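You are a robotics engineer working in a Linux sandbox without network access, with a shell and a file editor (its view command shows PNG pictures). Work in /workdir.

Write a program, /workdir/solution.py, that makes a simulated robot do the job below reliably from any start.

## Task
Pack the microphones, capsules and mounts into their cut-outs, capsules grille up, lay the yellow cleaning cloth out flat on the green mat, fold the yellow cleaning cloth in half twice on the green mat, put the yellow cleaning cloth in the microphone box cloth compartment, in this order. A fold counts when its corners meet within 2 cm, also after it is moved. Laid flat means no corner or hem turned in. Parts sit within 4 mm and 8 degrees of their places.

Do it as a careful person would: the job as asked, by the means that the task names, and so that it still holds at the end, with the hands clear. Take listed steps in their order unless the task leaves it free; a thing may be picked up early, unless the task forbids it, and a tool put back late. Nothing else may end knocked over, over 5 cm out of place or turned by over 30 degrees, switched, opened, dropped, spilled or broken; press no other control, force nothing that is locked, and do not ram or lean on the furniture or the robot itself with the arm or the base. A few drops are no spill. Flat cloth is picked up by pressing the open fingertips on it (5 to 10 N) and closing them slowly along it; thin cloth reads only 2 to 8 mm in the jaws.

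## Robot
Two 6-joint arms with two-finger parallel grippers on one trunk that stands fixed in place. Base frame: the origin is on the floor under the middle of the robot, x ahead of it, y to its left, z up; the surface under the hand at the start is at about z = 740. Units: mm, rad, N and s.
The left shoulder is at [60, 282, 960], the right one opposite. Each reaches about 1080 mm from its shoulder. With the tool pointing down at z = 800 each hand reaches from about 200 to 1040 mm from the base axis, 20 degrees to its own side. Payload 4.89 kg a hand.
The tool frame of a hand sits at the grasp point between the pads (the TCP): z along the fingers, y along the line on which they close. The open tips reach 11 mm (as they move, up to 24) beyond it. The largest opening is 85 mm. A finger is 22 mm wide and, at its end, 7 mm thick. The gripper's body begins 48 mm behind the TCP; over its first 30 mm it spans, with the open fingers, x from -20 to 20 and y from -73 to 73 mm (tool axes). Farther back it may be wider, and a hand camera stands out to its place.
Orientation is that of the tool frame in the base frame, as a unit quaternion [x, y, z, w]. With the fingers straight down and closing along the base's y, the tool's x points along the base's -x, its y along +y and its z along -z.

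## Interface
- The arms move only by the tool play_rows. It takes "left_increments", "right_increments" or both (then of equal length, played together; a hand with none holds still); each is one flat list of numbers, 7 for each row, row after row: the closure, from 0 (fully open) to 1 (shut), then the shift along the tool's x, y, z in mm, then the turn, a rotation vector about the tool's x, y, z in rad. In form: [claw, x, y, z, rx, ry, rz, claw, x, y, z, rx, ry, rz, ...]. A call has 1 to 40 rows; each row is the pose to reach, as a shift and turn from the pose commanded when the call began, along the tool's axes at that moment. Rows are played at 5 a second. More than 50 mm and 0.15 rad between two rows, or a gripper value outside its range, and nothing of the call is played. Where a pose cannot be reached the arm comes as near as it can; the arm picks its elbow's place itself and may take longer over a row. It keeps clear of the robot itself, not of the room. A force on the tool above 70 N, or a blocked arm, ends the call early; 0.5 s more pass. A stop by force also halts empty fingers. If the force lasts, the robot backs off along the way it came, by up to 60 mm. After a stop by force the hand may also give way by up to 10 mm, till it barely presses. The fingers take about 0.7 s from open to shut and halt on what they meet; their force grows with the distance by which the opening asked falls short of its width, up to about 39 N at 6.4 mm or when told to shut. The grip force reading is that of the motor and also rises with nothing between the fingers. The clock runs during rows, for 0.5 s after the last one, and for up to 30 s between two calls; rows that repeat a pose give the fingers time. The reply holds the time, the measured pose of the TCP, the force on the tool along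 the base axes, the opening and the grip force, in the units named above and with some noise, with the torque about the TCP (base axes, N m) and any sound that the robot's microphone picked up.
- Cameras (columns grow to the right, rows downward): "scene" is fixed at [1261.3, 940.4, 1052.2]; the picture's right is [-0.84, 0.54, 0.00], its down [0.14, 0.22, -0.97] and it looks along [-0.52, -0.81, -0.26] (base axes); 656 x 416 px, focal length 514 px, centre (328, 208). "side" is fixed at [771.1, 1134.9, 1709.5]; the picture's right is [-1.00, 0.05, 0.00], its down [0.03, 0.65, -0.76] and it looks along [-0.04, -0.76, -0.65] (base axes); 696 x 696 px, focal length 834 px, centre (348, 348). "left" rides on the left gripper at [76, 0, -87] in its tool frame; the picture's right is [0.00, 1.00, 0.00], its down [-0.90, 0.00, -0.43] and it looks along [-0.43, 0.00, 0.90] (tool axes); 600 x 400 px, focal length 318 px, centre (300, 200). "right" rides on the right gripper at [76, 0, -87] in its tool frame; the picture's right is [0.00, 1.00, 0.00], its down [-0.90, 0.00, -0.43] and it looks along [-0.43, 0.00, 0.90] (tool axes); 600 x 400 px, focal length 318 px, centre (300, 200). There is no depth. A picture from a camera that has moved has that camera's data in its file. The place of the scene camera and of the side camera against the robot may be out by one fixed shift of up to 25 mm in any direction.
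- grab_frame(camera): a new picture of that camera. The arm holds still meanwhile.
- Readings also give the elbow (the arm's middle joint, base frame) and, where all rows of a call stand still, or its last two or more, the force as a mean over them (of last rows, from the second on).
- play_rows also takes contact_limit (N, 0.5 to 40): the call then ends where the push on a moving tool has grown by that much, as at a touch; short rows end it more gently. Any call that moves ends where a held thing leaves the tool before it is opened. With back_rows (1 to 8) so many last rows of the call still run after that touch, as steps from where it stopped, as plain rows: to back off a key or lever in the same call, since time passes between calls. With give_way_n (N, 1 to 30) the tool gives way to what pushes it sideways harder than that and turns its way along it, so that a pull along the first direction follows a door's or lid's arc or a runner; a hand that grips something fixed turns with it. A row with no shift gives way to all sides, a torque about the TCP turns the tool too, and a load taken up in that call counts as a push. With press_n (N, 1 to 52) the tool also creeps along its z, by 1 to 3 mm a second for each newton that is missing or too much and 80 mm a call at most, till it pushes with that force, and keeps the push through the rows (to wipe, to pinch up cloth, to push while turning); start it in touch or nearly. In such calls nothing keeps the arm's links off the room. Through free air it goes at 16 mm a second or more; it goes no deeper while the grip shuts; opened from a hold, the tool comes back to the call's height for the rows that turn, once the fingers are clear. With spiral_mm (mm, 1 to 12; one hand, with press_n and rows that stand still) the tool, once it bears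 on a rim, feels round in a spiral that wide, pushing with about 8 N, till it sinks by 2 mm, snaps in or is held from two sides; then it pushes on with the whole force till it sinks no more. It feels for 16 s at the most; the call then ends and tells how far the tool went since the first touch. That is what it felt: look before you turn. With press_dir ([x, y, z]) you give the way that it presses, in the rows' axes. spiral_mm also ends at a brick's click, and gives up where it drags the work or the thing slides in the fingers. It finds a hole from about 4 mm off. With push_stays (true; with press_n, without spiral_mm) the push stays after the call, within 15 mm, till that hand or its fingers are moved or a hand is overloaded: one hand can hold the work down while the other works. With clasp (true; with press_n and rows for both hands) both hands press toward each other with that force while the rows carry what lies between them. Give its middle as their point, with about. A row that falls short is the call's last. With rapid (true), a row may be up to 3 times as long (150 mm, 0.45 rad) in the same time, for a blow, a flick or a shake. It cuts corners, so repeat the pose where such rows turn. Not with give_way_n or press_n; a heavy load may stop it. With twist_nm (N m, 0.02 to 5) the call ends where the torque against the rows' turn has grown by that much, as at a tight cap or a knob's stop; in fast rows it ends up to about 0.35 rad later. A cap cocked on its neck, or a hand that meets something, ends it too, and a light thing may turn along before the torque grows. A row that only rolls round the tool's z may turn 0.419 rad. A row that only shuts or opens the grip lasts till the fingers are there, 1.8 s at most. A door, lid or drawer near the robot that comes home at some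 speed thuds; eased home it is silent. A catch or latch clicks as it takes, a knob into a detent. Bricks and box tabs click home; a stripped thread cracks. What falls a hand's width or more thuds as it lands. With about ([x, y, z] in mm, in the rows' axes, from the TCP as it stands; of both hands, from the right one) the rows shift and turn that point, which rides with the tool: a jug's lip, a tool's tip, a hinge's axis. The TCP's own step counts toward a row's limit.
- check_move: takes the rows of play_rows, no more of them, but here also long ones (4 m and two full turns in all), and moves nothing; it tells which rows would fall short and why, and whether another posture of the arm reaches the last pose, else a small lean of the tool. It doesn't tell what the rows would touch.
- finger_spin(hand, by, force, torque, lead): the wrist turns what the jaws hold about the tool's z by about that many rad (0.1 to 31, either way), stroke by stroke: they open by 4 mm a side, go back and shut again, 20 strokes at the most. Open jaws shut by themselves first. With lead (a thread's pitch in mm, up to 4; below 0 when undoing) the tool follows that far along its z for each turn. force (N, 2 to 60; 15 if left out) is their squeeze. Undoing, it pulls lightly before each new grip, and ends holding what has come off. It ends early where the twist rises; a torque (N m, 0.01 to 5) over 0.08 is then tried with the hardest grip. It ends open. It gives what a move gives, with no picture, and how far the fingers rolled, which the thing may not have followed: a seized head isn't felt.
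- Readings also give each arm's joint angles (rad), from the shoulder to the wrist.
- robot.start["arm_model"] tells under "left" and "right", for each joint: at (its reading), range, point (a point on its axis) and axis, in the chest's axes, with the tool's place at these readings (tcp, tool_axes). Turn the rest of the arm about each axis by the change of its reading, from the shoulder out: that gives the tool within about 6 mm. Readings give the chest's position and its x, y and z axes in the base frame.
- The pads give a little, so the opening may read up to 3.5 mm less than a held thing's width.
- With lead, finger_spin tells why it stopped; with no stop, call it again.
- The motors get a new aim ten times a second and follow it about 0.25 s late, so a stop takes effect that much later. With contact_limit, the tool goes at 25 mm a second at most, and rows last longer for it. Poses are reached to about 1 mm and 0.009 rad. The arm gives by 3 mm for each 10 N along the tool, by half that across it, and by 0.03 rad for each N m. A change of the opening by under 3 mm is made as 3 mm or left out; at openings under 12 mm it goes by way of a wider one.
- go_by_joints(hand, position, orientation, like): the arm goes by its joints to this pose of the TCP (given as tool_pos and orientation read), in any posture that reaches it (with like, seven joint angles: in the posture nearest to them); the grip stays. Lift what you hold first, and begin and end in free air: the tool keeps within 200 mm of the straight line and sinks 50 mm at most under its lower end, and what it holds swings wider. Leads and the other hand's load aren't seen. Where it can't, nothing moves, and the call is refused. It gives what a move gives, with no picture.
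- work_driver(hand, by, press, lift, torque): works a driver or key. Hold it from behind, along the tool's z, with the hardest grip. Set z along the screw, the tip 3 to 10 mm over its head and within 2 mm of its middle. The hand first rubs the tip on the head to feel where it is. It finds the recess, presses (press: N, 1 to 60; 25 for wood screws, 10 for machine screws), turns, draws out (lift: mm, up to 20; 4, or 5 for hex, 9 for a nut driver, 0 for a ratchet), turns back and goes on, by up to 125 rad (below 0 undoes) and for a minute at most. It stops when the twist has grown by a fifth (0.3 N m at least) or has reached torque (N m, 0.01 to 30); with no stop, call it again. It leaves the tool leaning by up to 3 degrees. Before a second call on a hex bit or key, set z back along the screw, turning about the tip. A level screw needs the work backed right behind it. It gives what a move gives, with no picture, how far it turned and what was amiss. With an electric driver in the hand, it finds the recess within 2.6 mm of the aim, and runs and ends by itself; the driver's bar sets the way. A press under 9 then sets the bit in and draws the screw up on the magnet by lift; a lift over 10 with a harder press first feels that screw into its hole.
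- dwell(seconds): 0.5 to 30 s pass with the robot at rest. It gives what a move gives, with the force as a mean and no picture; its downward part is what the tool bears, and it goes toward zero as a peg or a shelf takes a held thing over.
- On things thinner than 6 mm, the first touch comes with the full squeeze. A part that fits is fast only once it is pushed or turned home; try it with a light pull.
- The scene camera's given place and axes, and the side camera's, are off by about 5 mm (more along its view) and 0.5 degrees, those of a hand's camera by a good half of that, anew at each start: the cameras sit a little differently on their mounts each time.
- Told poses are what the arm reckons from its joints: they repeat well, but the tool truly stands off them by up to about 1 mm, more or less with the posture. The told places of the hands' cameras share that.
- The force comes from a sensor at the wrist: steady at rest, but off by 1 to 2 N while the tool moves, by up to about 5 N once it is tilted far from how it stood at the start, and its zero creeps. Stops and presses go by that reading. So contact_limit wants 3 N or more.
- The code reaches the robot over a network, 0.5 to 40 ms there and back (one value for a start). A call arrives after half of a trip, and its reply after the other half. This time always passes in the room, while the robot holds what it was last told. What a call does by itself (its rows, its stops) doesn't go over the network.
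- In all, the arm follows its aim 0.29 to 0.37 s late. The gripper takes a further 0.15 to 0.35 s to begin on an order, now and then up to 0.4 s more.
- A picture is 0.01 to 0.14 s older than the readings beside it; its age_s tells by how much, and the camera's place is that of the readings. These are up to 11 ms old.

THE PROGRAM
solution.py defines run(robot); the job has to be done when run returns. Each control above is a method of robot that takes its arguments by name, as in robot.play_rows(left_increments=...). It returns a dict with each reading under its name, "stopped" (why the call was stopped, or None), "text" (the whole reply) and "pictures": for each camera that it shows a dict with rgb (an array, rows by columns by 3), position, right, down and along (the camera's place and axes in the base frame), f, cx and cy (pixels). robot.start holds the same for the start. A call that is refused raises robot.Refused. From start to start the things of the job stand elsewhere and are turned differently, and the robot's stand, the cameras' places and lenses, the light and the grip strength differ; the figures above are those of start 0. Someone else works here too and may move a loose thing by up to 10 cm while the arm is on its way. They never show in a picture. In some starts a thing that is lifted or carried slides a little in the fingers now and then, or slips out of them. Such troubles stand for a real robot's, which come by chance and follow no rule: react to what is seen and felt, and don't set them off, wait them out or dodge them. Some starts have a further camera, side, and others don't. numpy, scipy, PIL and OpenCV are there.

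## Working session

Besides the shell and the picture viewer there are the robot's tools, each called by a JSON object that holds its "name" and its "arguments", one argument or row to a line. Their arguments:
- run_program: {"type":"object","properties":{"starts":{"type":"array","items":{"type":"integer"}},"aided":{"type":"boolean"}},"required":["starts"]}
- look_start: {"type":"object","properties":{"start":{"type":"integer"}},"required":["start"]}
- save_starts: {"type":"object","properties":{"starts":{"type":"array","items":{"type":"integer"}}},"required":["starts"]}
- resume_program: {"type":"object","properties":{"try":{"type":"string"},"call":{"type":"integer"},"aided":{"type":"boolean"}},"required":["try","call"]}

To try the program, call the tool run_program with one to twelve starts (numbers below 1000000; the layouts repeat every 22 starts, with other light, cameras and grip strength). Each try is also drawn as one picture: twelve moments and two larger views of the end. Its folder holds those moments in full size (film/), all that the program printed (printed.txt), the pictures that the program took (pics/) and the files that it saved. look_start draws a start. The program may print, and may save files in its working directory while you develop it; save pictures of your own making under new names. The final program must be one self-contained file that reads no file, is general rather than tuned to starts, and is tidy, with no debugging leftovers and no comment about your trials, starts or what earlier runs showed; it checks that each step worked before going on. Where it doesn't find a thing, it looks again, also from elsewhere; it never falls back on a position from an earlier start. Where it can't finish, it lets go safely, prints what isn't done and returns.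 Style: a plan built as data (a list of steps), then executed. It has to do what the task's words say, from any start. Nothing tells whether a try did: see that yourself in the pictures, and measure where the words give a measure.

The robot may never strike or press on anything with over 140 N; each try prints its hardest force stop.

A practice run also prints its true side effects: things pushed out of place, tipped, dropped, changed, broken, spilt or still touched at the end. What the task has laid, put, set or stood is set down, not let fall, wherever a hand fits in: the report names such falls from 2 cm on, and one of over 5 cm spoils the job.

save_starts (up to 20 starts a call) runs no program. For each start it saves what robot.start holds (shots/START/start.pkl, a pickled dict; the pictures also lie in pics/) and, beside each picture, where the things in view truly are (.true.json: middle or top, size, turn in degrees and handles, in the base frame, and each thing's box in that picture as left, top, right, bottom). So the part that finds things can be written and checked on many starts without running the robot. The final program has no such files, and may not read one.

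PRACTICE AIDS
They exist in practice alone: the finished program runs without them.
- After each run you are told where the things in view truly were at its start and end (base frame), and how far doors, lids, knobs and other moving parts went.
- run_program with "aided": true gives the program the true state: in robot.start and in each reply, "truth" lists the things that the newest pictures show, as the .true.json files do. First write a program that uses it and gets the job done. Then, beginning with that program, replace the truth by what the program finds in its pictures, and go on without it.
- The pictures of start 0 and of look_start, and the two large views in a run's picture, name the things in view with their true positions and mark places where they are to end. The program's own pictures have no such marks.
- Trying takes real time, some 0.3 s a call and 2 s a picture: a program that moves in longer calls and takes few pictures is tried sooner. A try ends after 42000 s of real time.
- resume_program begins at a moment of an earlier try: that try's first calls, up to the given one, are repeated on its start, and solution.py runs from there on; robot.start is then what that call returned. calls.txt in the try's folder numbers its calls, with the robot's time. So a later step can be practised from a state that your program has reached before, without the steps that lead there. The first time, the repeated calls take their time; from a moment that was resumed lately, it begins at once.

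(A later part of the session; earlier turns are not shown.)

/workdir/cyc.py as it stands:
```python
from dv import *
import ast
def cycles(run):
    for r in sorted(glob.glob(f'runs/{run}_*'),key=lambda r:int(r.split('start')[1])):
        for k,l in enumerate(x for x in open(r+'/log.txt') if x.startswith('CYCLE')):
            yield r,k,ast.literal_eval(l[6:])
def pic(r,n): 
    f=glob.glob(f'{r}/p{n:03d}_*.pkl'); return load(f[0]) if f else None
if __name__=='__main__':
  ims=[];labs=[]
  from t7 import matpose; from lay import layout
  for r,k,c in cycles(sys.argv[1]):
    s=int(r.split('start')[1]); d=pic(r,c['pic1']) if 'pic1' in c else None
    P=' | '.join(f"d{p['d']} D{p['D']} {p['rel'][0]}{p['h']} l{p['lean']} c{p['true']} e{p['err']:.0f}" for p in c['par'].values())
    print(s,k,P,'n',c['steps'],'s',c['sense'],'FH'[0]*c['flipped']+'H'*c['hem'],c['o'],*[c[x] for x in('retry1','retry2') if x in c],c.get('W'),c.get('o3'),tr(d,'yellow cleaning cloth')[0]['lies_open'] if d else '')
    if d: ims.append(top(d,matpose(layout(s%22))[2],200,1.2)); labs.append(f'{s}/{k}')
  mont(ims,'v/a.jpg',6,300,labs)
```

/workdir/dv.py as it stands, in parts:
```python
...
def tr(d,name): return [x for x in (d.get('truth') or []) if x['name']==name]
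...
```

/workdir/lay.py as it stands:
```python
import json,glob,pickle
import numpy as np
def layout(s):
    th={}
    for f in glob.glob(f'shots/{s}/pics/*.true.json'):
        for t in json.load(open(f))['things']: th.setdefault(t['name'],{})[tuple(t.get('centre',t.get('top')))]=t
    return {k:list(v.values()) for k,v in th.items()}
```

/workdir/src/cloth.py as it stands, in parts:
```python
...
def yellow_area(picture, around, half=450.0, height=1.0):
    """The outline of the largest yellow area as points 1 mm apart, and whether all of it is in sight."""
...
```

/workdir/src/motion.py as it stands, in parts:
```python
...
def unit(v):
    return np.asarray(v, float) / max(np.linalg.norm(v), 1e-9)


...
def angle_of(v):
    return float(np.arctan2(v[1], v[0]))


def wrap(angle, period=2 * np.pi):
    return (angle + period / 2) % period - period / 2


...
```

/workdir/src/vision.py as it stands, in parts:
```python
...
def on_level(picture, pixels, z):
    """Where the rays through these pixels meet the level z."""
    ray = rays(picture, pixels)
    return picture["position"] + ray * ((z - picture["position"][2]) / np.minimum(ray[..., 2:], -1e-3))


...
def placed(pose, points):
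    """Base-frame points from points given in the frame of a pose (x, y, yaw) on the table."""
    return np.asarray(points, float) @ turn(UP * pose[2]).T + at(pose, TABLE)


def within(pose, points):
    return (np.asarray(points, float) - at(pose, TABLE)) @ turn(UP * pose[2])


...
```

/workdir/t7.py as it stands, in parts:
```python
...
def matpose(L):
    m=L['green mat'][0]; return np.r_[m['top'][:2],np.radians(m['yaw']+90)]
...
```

View /workdir/v/a.jpg

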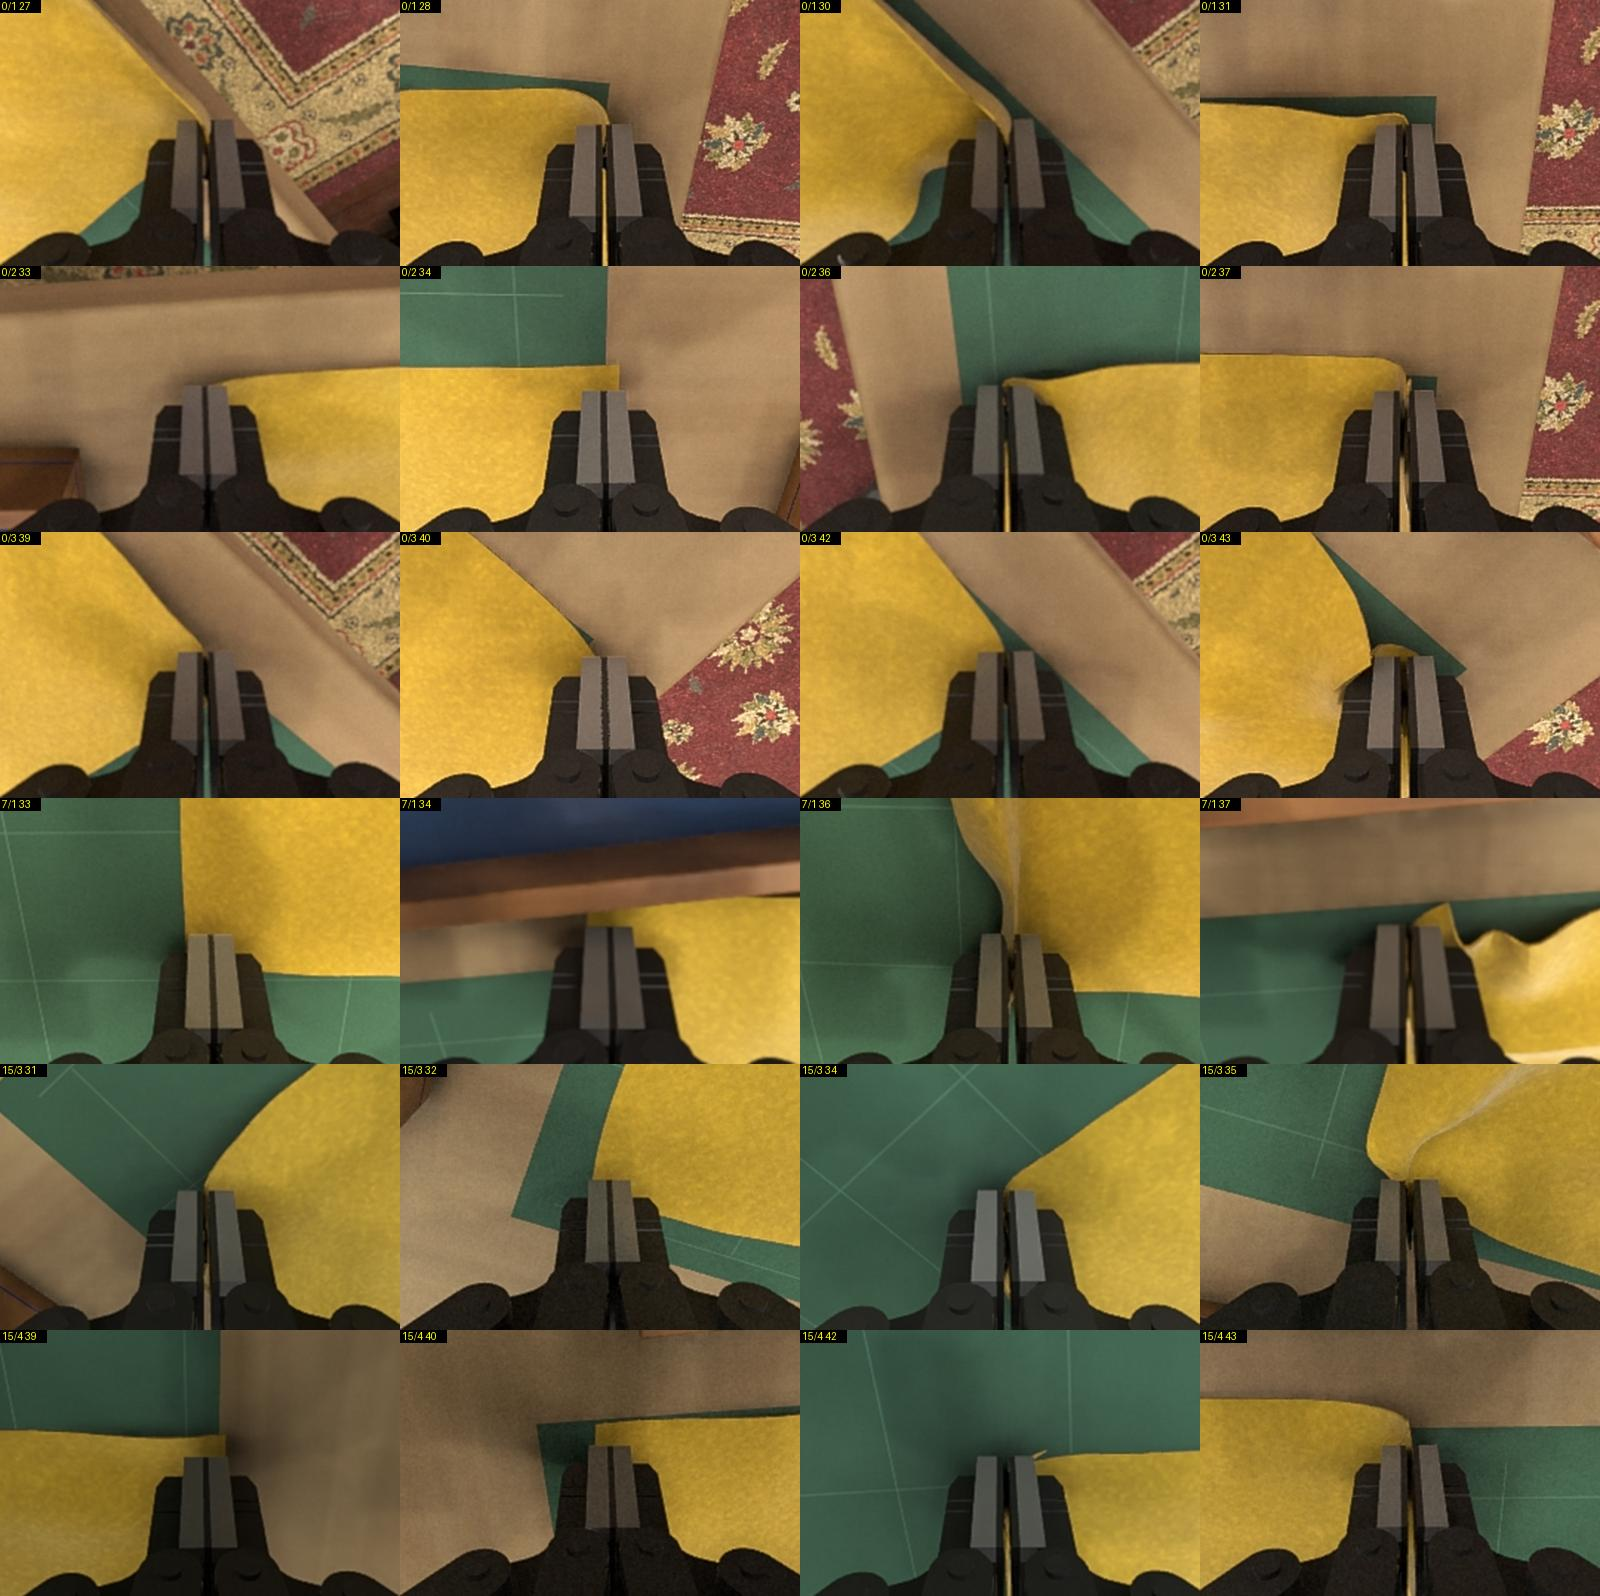

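```bash
cd /workdir
cat >> src/cloth.py <<'E'


def area_of(outline):
    return abs(np.cross(outline - outline[0], np.roll(outline, 1, 0) - outline[0])[:, 2].sum()) / 2


def quadrangle(outline, mat):
    """Where the four sides of an open or folded cloth meet: near right, far right, far left, near left on the mat."""
    flat = within(mat, outline)[:, :2]
    rough = cv2.boxPoints(cv2.minAreaRect(np.float32(flat)))
    rough = rough[np.argsort([wrap(angle_of(point - rough.mean(0)) + np.pi / 4, 2 * np.pi) for point in rough])][[0, 1, 2, 3]]
    lines = []
    for start, end in zip(np.roll(rough, 1, 0), rough):
        along, off = ((flat - start) @ axis for axis in (unit(end - start), unit(end - start)[::-1] * [-1, 1]))
        near = flat[(abs(along - np.linalg.norm(end - start) / 2) < np.linalg.norm(end - start) / 2 - 15) & (abs(off) < 45)]
        if len(near) < 10:
            near = np.array([start, end])
        dx, dy, x, y = cv2.fitLine(np.float32(near), cv2.DIST_HUBER, 1.5, 0.01, 0.01).ravel()
        lines.append(np.cross([x, y, 1.0], [x + dx, y + dy, 1.0]))
    meets = np.cross(lines, np.roll(lines, -1, 0))
    return placed(mat, np.c_[meets[:, :2] / meets[:, 2:], np.zeros(4)])
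E
cat > t10.py <<'E'
from cyc import *
from t7 import matpose; from lay import layout
for r,k,c in cycles('012'):
    s=int(r.split('start')[1])
    if 'pic1' not in c or s==2: continue
    for n in range(c['pic1'],c['pic1']+3):
        d=pic(r,n)
        if d is None: break
        o,whole=yellow_area(d,on_level(d,[300,130],740.))
        if whole: break
    if d is None: continue
    m=matpose(layout(s%22)); q=quadrangle(o,m); T=tr(d,'yellow cleaning cloth')[0]; t=np.array(T['own_corners'],float)
    j=[np.linalg.norm((t-p)[:,:2],axis=1).argmin() for p in q]
    print(s,k,n-c['pic1'],T['lies_open'],round(area_of(o)/292**2,3),np.linalg.norm(q-np.roll(q,1,0),axis=1).round(),'gap',np.array([np.linalg.norm((o-p)[:,:2],axis=1).min() for p in q]).round(),'miss',np.linalg.norm((t[j]-q)[:,:2],axis=1).round(),'z',t[j,2]-740,within(m,q)[0,:2].round())
E
python t10.py; tail -22 runs/012_start10/log.txt | grep -v "\^" | cut -c1-150 | grep -E "line|FETCH"
```

```text
0 0 2 0.96 1.005 [284. 300. 296. 293.] gap [ 4.  5.  4. 14.] miss [ 0. 10.  5. 21.] z [14.  4.  1. 11.] [-215.   97.]
0 1 0 0.98 1.022 [292. 298. 297. 294.] gap [ 0.  3.  3. 12.] miss [ 1.  9.  5. 19.] z [11. 10.  1. 11.] [-194.   96.]
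0 2 0 0.97 1.012 [297. 292. 296. 292.] gap [ 8. 13.  2.  2.] miss [ 8. 22.  3.  5.] z [ 1. 12.  7. 14.] [-202. -205.]
0 3 2 0.98 1.024 [297. 286. 300. 302.] gap [11. 13.  2.  4.] miss [14. 22.  4.  2.] z [ 1. 11.  9.  7.] [-219. -179.]
0 4 0 0.91 0.951 [264. 298. 281. 299.] gap [ 0.  7. 13.  2.] miss [19. 17. 22.  4.] z [ 0.  1. 11.  8.] [-180.   89.]
7 0 2 0.92 0.966 [292. 278. 299. 286.] gap [ 7.  9. 10.  7.] miss [ 8. 13. 17. 11.] z [ 7.  1.  1. 13.] [-201. -202.]
7 1 0 0.94 0.993 [300. 295. 289. 286.] gap [12. 11.  8.  6.] miss [ 7. 32. 15.  9.] z [ 5.  1.  2. 11.] [-150. -207.]
9 0 2 0.86 0.905 [292. 234. 282. 312.] gap [ 5.  6.  7. 16.] miss [40.  7.  7. 18.] z [15.  1.  2.  6.] [-201. -218.]
14 0 2 0.96 0.976 [292. 287. 293. 284.] gap [ 5.  1.  6. 13.] miss [ 3.  4.  9. 19.] z [5. 6. 1. 1.] [-207. -192.]
15 2 2 0.89 0.927 [258. 281. 300. 294.] gap [ 2. 11.  9.  7.] miss [11. 11.  8.  7.] z [ 1. 14.  1.  1.] [-136.   87.]
15 3 2 0.95 1.008 [293. 292. 292. 298.] gap [5. 8. 2. 8.] miss [14.  9.  6. 11.] z [ 9.  1. 11. 19.] [-127. -197.]
15 4 0 0.97 1.013 [292. 297. 298. 291.] gap [8. 9. 4. 5.] miss [11.  9.  4. 11.] z [12.  1.  1. 14.] [-114. -205.]
  File "solution.py", line 1202, in run
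  File "solution.py", line 1196, in main
    outline=job.see_cloth(); corners=corners_of(outline)
  File "solution.py", line 1011, in see_cloth
  File "solution.py", line 693, in look
  File "solution.py", line 674, in go
  File "solution.py", line 215, in move
  File "solution.py", line 164, in rows
```

```bash
cd /workdir && ls && wc -l src/*.py exp9.py
```

```text
cyc.py
dv.py
exp1.py
exp2.py
exp3.py
exp4.py
exp5.py
exp6.py
exp7.py
exp8.py
exp9.py
exphead.py
fake.py
fake2.py
lastpics.py
lay.py
mk.sh
mont.py
pics
reach.py
runs
shots
show.py
solution.py
src
start0
t1.py
t10.py
t2.py
t3.py
t4.py
t5.py
t6.py
t7.py
t8.py
t9.py
tools_summary.py
v
  109 src/base.py
  114 src/cloth.py
   32 src/dev.py
  271 src/job.py
  147 src/job2.py
  138 src/kit.py
  220 src/motion.py
  188 src/vision.py
  115 exp9.py
 1334 total
```

```bash
cd /workdir && cat src/motion.py src/cloth.py
```

```text
from collections import namedtuple

import cv2
import numpy as np
from scipy import ndimage, optimize
from scipy.spatial.transform import Rotation

HANDS = ("left", "right")
UP = np.array([0.0, 0.0, 1.0])
TIP = 24.0            # the shut fingertips end this far beyond the TCP
FULL_OPEN = 85.0
TABLE = 740.0


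def unit(v):
    return np.asarray(v, float) / max(np.linalg.norm(v), 1e-9)


def heading(angle):
    return np.array([np.cos(angle), np.sin(angle), 0.0])


def angle_of(v):
    return float(np.arctan2(v[1], v[0]))


def wrap(angle, period=2 * np.pi):
    return (angle + period / 2) % period - period / 2


def at(point, z):
    return np.array([point[0], point[1], z], float)


def turn(vector):
    return Rotation.from_rotvec(vector).as_matrix()


def tool_down(yaw, lean=0.0):
    """Tool axes with the camera looking toward `yaw`, the fingers leaning that way by `lean`."""
    return turn(UP * yaw) @ turn([0.0, -lean, 0.0]) @ np.diag([-1.0, 1.0, -1.0])


class Arm:
    """Geometry of one arm and the pose and opening that it was last told."""
    LONGEST, SHORTEST, ROLL = 806.0, 170.0, 2.9

    def __init__(self, name, start):
        self.name = name
        points = np.array(start["arm_model"][name]["point"], float)
        self.base = points[0] + np.array(start["chest position"], float)
        self.offset = 135.0 * np.sign(points[0][1])
        self.opening = FULL_OPEN
        self.sync(start)

    def sync(self, reply):
        self.axes = Rotation.from_quat(reply[self.name + "_orientation"]).as_matrix()
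        self.tip = np.array(reply[self.name + "_tool_pos"], float) + TIP * self.axes[:, 2]

    def bearing(self, point):
        return angle_of(point - self.base)

    def posture(self, tip, axes):
        """Distance from the shoulder to the wrist, and the roll of the last joint."""
        wrist = tip - (242.0 + TIP) * axes[:, 2] - self.base
        radius = max(np.hypot(wrist[0], wrist[1]), abs(self.offset))
        ahead = heading(angle_of(wrist) + np.arcsin(self.offset / radius))
        link = unit(np.cross(axes[:, 2], np.cross(UP, ahead)))
        wrist = wrist - 100.0 * link
        roll = np.arctan2(link @ axes[:, 1] * -1.0, -link @ axes[:, 0])
        span = np.hypot(wrist @ ahead, wrist[2])
        return (span if wrist @ ahead > 0 else 0.0), roll

    def reaches(self, tip, axes, margin=0.0):
        span, roll = self.posture(tip, axes)
        return self.SHORTEST + margin <= span <= self.LONGEST - margin and abs(roll) <= self.ROLL

    def stretched(self, tip, axes):
        """The axes, leaned along the arm by as little as brings the tip within reach."""
        span = self.posture(tip, axes)[0]
        if self.SHORTEST <= span <= self.LONGEST:
            return axes
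        hinge = np.cross(heading(self.bearing(tip)), UP) * (1.0 if span > self.LONGEST else -1.0)
        best, least = axes, np.inf
        for lean in np.arange(0.01, 1.0, 0.01):
            leaned = turn(hinge * lean) @ axes
            if leaned[2, 2] > -0.55:
                break
            span = self.posture(tip, leaned)[0]
            miss = max(span - self.LONGEST, self.SHORTEST - span)
            if miss < least:
                best, least = leaned, miss
            if miss <= 0:
                break
        return best

    def upright(self, tips, yaw, most=0.62):
        """The least lean about the closing line that reaches all the tips, or None."""
        for size in np.arange(0.0, most + 1e-6, 0.04):
            for lean in (size, -size):
                if all(self.reaches(tip, tool_down(yaw, lean), 3.0) for tip in tips):
                    return lean
        return None

    def body(self, tip, axes):
        """Balls (x, y, z, radius) that stand for the fingers, the camera, the wrist and the forearm."""
        balls = [np.r_[tip - back * axes[:, 2], radius] for back, radius in ((15, 25), (70, 45), (130, 50), (200, 50), (270, 55))]
        balls.append(np.r_[tip + axes @ [76.0, 0.0, -87.0 - TIP], 30.0])
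        wrist = balls[4][:3]
        return np.array(balls + [np.r_[at(wrist + share * (self.base - wrist), wrist[2]), 55.0] for share in (0.15, 0.3, 0.5)])

    def between(self, first, second, share):
        """A pose part of the way; the roll goes the way round that the last joint allows."""
        parts = []
        for tip, axes in (first, second):
            hinge = np.cross(-UP, axes[:, 2])
            lean = unit(hinge) * np.arccos(np.clip(-axes[2, 2], -1.0, 1.0))
            yaw = angle_of(-(turn(-lean) @ axes)[:, 0])
            free = self.bearing(tip) + wrap(self.posture(tip, axes)[1])
            parts.append(np.r_[tip, lean, free + wrap(yaw - free)])
        mix = parts[0] + share * (parts[1] - parts[0])
        return mix[:3], turn(mix[3:6]) @ tool_down(mix[6])


class Halt(Exception):
    """A step cannot go on."""


class Rig:
    """Moves the fingertips of one or both hands through waypoints in the base frame."""

    def __init__(self, robot):
        self.robot = robot
        self.reply = robot.start
        self.arms = {name: Arm(name, robot.start) for name in HANDS}
        for name, arm in self.arms.items():
            if self.read(name, "opening") < FULL_OPEN - 3:
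                arm.opening = max(0.0, self.read(name, "opening") - 8.0 * (self.read(name, "grip_force") > 4))

    def read(self, hand, what):
        return self.reply[f"{hand}_{what}"]

    def room(self, left, right):
        """The gap between the two arms in these poses (tip, axes)."""
        one, other = self.arms["left"].body(*left)[:, None], self.arms["right"].body(*right)
        return (np.linalg.norm(one[..., :3] - other[:, :3], axis=2) - one[..., 3] - other[:, 3]).min()

    def rows(self, ways, step):
        """Rows (tip, axes, opening) for each hand; the hands pass their waypoints together."""
        last = {hand: (self.arms[hand].tip, self.arms[hand].axes, self.arms[hand].opening) for hand in ways}
        rows = {hand: [] for hand in ways}
        for index in range(max(map(len, ways.values()))):
            goal = {}
            for hand, way in ways.items():
                given = tuple(way[min(index, len(way) - 1)]) + (None, None)
                goal[hand] = tuple(old if new is None else new for old, new in zip(last[hand], given))
            count = max(1, *(int(np.ceil(np.linalg.norm(goal[h][0] - last[h][0]) / step - 1e-6)) for h in ways))
            while True:
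                legs = {hand: self.leg(hand, last[hand], goal[hand], count) for hand in ways}
                excess = max(self.excess([(rows[h] or [last[h]])[-1]] + legs[h]) for h in ways)
                if excess <= 1.0:
                    break
                if count > 200:
                    raise Halt("no smooth way to the next pose")
                count = max(count + 1, int(np.ceil(count * min(excess, 2.0))))
            for hand in ways:
                rows[hand] += legs[hand]
            last = goal
        return rows

    def leg(self, hand, first, second, count):
        arm, leg = self.arms[hand], []
        for share in np.arange(1, count + 1) / count:
            tip, axes = arm.between(first[:2], second[:2], share)
            leg.append((tip, arm.stretched(tip, axes), first[2] + share * (second[2] - first[2])))
        return leg

    @staticmethod
    def excess(rows):
        """The largest step between rows, as a share of what the robot allows."""
        worst = 0.0
        for (tip0, axes0, _), (tip1, axes1, _) in zip(rows, rows[1:]):
            shift = np.linalg.norm(tip1 - tip0 - TIP * (axes1[:, 2] - axes0[:, 2]))
            worst = max(worst, shift / 49.0, Rotation.from_matrix(axes0.T @ axes1).magnitude() / 0.147)
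        return worst

    def play(self, rows, **options):
        """Plays the rows and returns why they were stopped, or None."""
        for first in range(0, max(map(len, rows.values())), 40):
            increments = {}
            for hand, own in rows.items():
                arm, flat = self.arms[hand], []
                for tip, axes, opening in own[first:first + 40]:
                    flat.append(np.clip(1.0 - opening / FULL_OPEN, 0.0, 1.0))
                    flat.extend(arm.axes.T @ (tip - arm.tip - TIP * (axes[:, 2] - arm.axes[:, 2])))
                    flat.extend(Rotation.from_matrix(arm.axes.T @ axes).as_rotvec())
                increments[hand + "_increments"] = [float(value) for value in flat]
            self.reply = self.robot.play_rows(**increments, **options)
            stopped = self.reply["stopped"]
            for hand, own in rows.items():
                arm = self.arms[hand]
                arm.tip, arm.axes, arm.opening = own[first:first + 40][-1]
                miss = np.linalg.norm(arm.tip - TIP * arm.axes[:, 2] - self.read(hand, "tool_pos"))
                if miss > 15.0 and not stopped:
                    stopped = f"the {hand} hand fell short"
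            if stopped or "press_n" in options:
                for hand in rows:
                    self.arms[hand].sync(self.reply)
            if stopped:
                return stopped
        return None

    def move(self, step=45.0, hold=0, options=None, **ways):
        """ways: for each hand a list of (tip, axes, opening); None keeps what was before."""
        rows = self.rows(ways, step)
        stopped = self.play({hand: own + own[-1:] * hold for hand, own in rows.items()}, **(options or {}))
        return stopped

    def picture(self, camera):
        return self.robot.grab_frame(camera=camera)["pictures"][camera]


# ---------------------------------------------------------------- the mat and the cloth

MAT_HALF = (185.0, 200.0)         # the mat's x points away from the robot, its y to the left
SIDE = 295.0                      # of the square cloth


def find_mat(picture, around):
    """Pose of the mat and the share of its edge that the picture confirms."""
    def pattern(x, y):
        beyond = np.maximum(abs(x) - MAT_HALF[0], abs(y) - MAT_HALF[1])
        return [(beyond < 0) - 3.0 * ((beyond > 0) & (beyond < 30)), -3.0 * (beyond < 0)]

    pose = match(picture, around, 250, 0.0, ("green", "wood"), pattern)
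    if pose is None:
        return None, 0.0
    outline = np.array(rectangle((0, 0), MAT_HALF, 10, 20, (0, 0), "red"))
    fits = [fit_outline([picture], outline, pose + [0, 0, yaw], (12, 6, 3))[:2] for yaw in (0, np.pi / 2)]
    pose, share = max(fits, key=lambda fit: fit[1])
    return pose + [0, 0, np.pi * (heading(pose[2]) @ at(pose, 0) < 0)], share


def yellow_area(picture, around, half=450.0, height=1.0):
    """The outline of the largest yellow area as points 1 mm apart, and whether all of it is in sight."""
    chart = Chart(picture, np.r_[around[:2], 0.0], half, height, half / 450.0)
    found = blobs(ndimage.binary_opening(chart.shows("yellow"), iterations=2), 1500)
    ground = chart.shows("green") | chart.shows("wood")
    if not found or not ground.any():
        return None, False
    red, green, blue = np.moveaxis(chart.hue, 2, 0)
    pale = chart.seen & (green - blue > np.median((green - blue)[ground]) + 0.05) & (red - green < 0.8 * (green - blue))
    pale = ndimage.binary_closing(pale & ndimage.binary_dilation(found[0], iterations=40), iterations=2)
    mask = blobs(pale | found[0], 1)[0]
    contour = max(cv2.findContours(mask.astype(np.uint8), cv2.RETR_EXTERNAL, cv2.CHAIN_APPROX_NONE)[0], key=len)
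    points = chart.point(ndimage.gaussian_filter1d(contour[::-1, 0].astype(float), 1.0, axis=0, mode="wrap"))
    way = np.r_[0, np.cumsum(np.linalg.norm(np.diff(points, axis=0), axis=1))]
    points = np.stack([np.interp(np.arange(way[-1]), way, axis) for axis in points.T], 1)
    return points, not (mask & ~ndimage.binary_erosion(chart.seen, iterations=3)).any()


def bare_table(picture, mat, box):
    """A chart round the mat, and its cells on which nothing but the box stands."""
    chart = Chart(picture, mat, 760.0, 0.0, 2.0)
    wood, light, warmth = chart.shows("wood"), chart.rgb.sum(2), cv2.blur(chart.hue[..., 0] - chart.hue[..., 2], (3, 3))
    beside = wood & (clearance(chart.points, box, BOX_HALF) < 100)
    bare = wood & (light > 0.5 * np.median(light[beside])) & (warmth > 0.7 * np.median(warmth[beside]))
    bare |= clearance(chart.points, mat, MAT_HALF) < 8
    solid = placed(box, [(x * BOX_HALF[0], y * BOX_HALF[1], z) for x in (-1, 1) for y in (-1, 1) for z in (0, RIM + 8)])
    hull = cv2.convexHull(chart.cell(on_level(picture, project(picture, solid), TABLE)).round().astype(np.int32))
    hidden = cv2.fillConvexPoly(np.zeros(bare.shape, np.uint8), hull, 1)
    return chart, bare & ~chart.shows("yellow") | ndimage.binary_dilation(hidden, iterations=4)


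Corner = namedtuple("Corner", "point out angle gap hems lengths")


def straight_run(points):
    """A point on, the direction of and the length of the straight line with which these points begin."""
    best = None
    for count in range(20, len(points), 4):
        part = points[5:count]
        middle = part.mean(0)
        along = np.linalg.svd(part - middle, full_matrices=False)[2][0]
        if best and abs((part - middle) @ np.cross(UP, along)).max() > 1.5 + 0.012 * count:
            break
        if count <= 40:
            line = middle, along * np.sign(along @ (part[-1] - part[0]))
        best = (*line, float(count))
    return best


def corners_of(outline):
    """The outline's tips; `gap` tells by how much a tip falls short of the point where its two sides meet."""
    before, after = np.roll(outline, 16, 0) - outline, np.roll(outline, -16, 0) - outline
    bend = np.pi - np.arctan2(np.cross(after, before)[:, 2], (after * before).sum(1)) % (2 * np.pi)
    corners = []
    for index in np.flatnonzero((bend > 0.6) & (bend == ndimage.maximum_filter1d(bend, 25, mode="wrap"))):
        ahead = np.roll(outline, -index, 0)
        (first, one, long_one), (second, other, long_other) = (straight_run(way[:330]) for way in (ahead, ahead[::-1]))
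        meet = first + one * np.cross(second - first, other)[2] / max(np.cross(one, other)[2], 0.2)
        out = unit(np.cross(other - one, UP)) * -1.0
        gap = (meet - ahead[0]) @ out
        point = meet if np.linalg.norm(meet - ahead[0]) < 5 else ahead[0]
        corners.append(Corner(point, out, np.arccos(np.clip(one @ other, -1, 1)), gap, (one, other), (long_one, long_other)))
    return corners


def trueness(corner):
    """From 0 to 1: how much the tip looks like a corner of the cloth itself."""
    square = np.exp(-((corner.angle - np.pi / 2) / 0.3) ** 2)
    sharp = np.exp(-(max(corner.gap - 2.0, 0.0) / 3.0) ** 2)
    return square * sharp * np.sqrt(np.minimum(corner.lengths, 80).sum() / 160)


def area_of(outline):
    return abs(np.cross(outline - outline[0], np.roll(outline, 1, 0) - outline[0])[:, 2].sum()) / 2


def quadrangle(outline, mat):
    """Where the four sides of an open or folded cloth meet: near right, far right, far left, near left on the mat."""
    flat = within(mat, outline)[:, :2]
    rough = cv2.boxPoints(cv2.minAreaRect(np.float32(flat)))
    rough = rough[np.argsort([wrap(angle_of(point - rough.mean(0)) + np.pi / 4, 2 * np.pi) for point in rough])][[0, 1, 2, 3]]
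    lines = []
    for start, end in zip(np.roll(rough, 1, 0), rough):
        along, off = ((flat - start) @ axis for axis in (unit(end - start), unit(end - start)[::-1] * [-1, 1]))
        near = flat[(abs(along - np.linalg.norm(end - start) / 2) < np.linalg.norm(end - start) / 2 - 15) & (abs(off) < 45)]
        if len(near) < 10:
            near = np.array([start, end])
        dx, dy, x, y = cv2.fitLine(np.float32(near), cv2.DIST_HUBER, 1.5, 0.01, 0.01).ravel()
        lines.append(np.cross([x, y, 1.0], [x + dx, y + dy, 1.0]))
    meets = np.cross(lines, np.roll(lines, -1, 0))
    return placed(mat, np.c_[meets[:, :2] / meets[:, 2:], np.zeros(4)])
```

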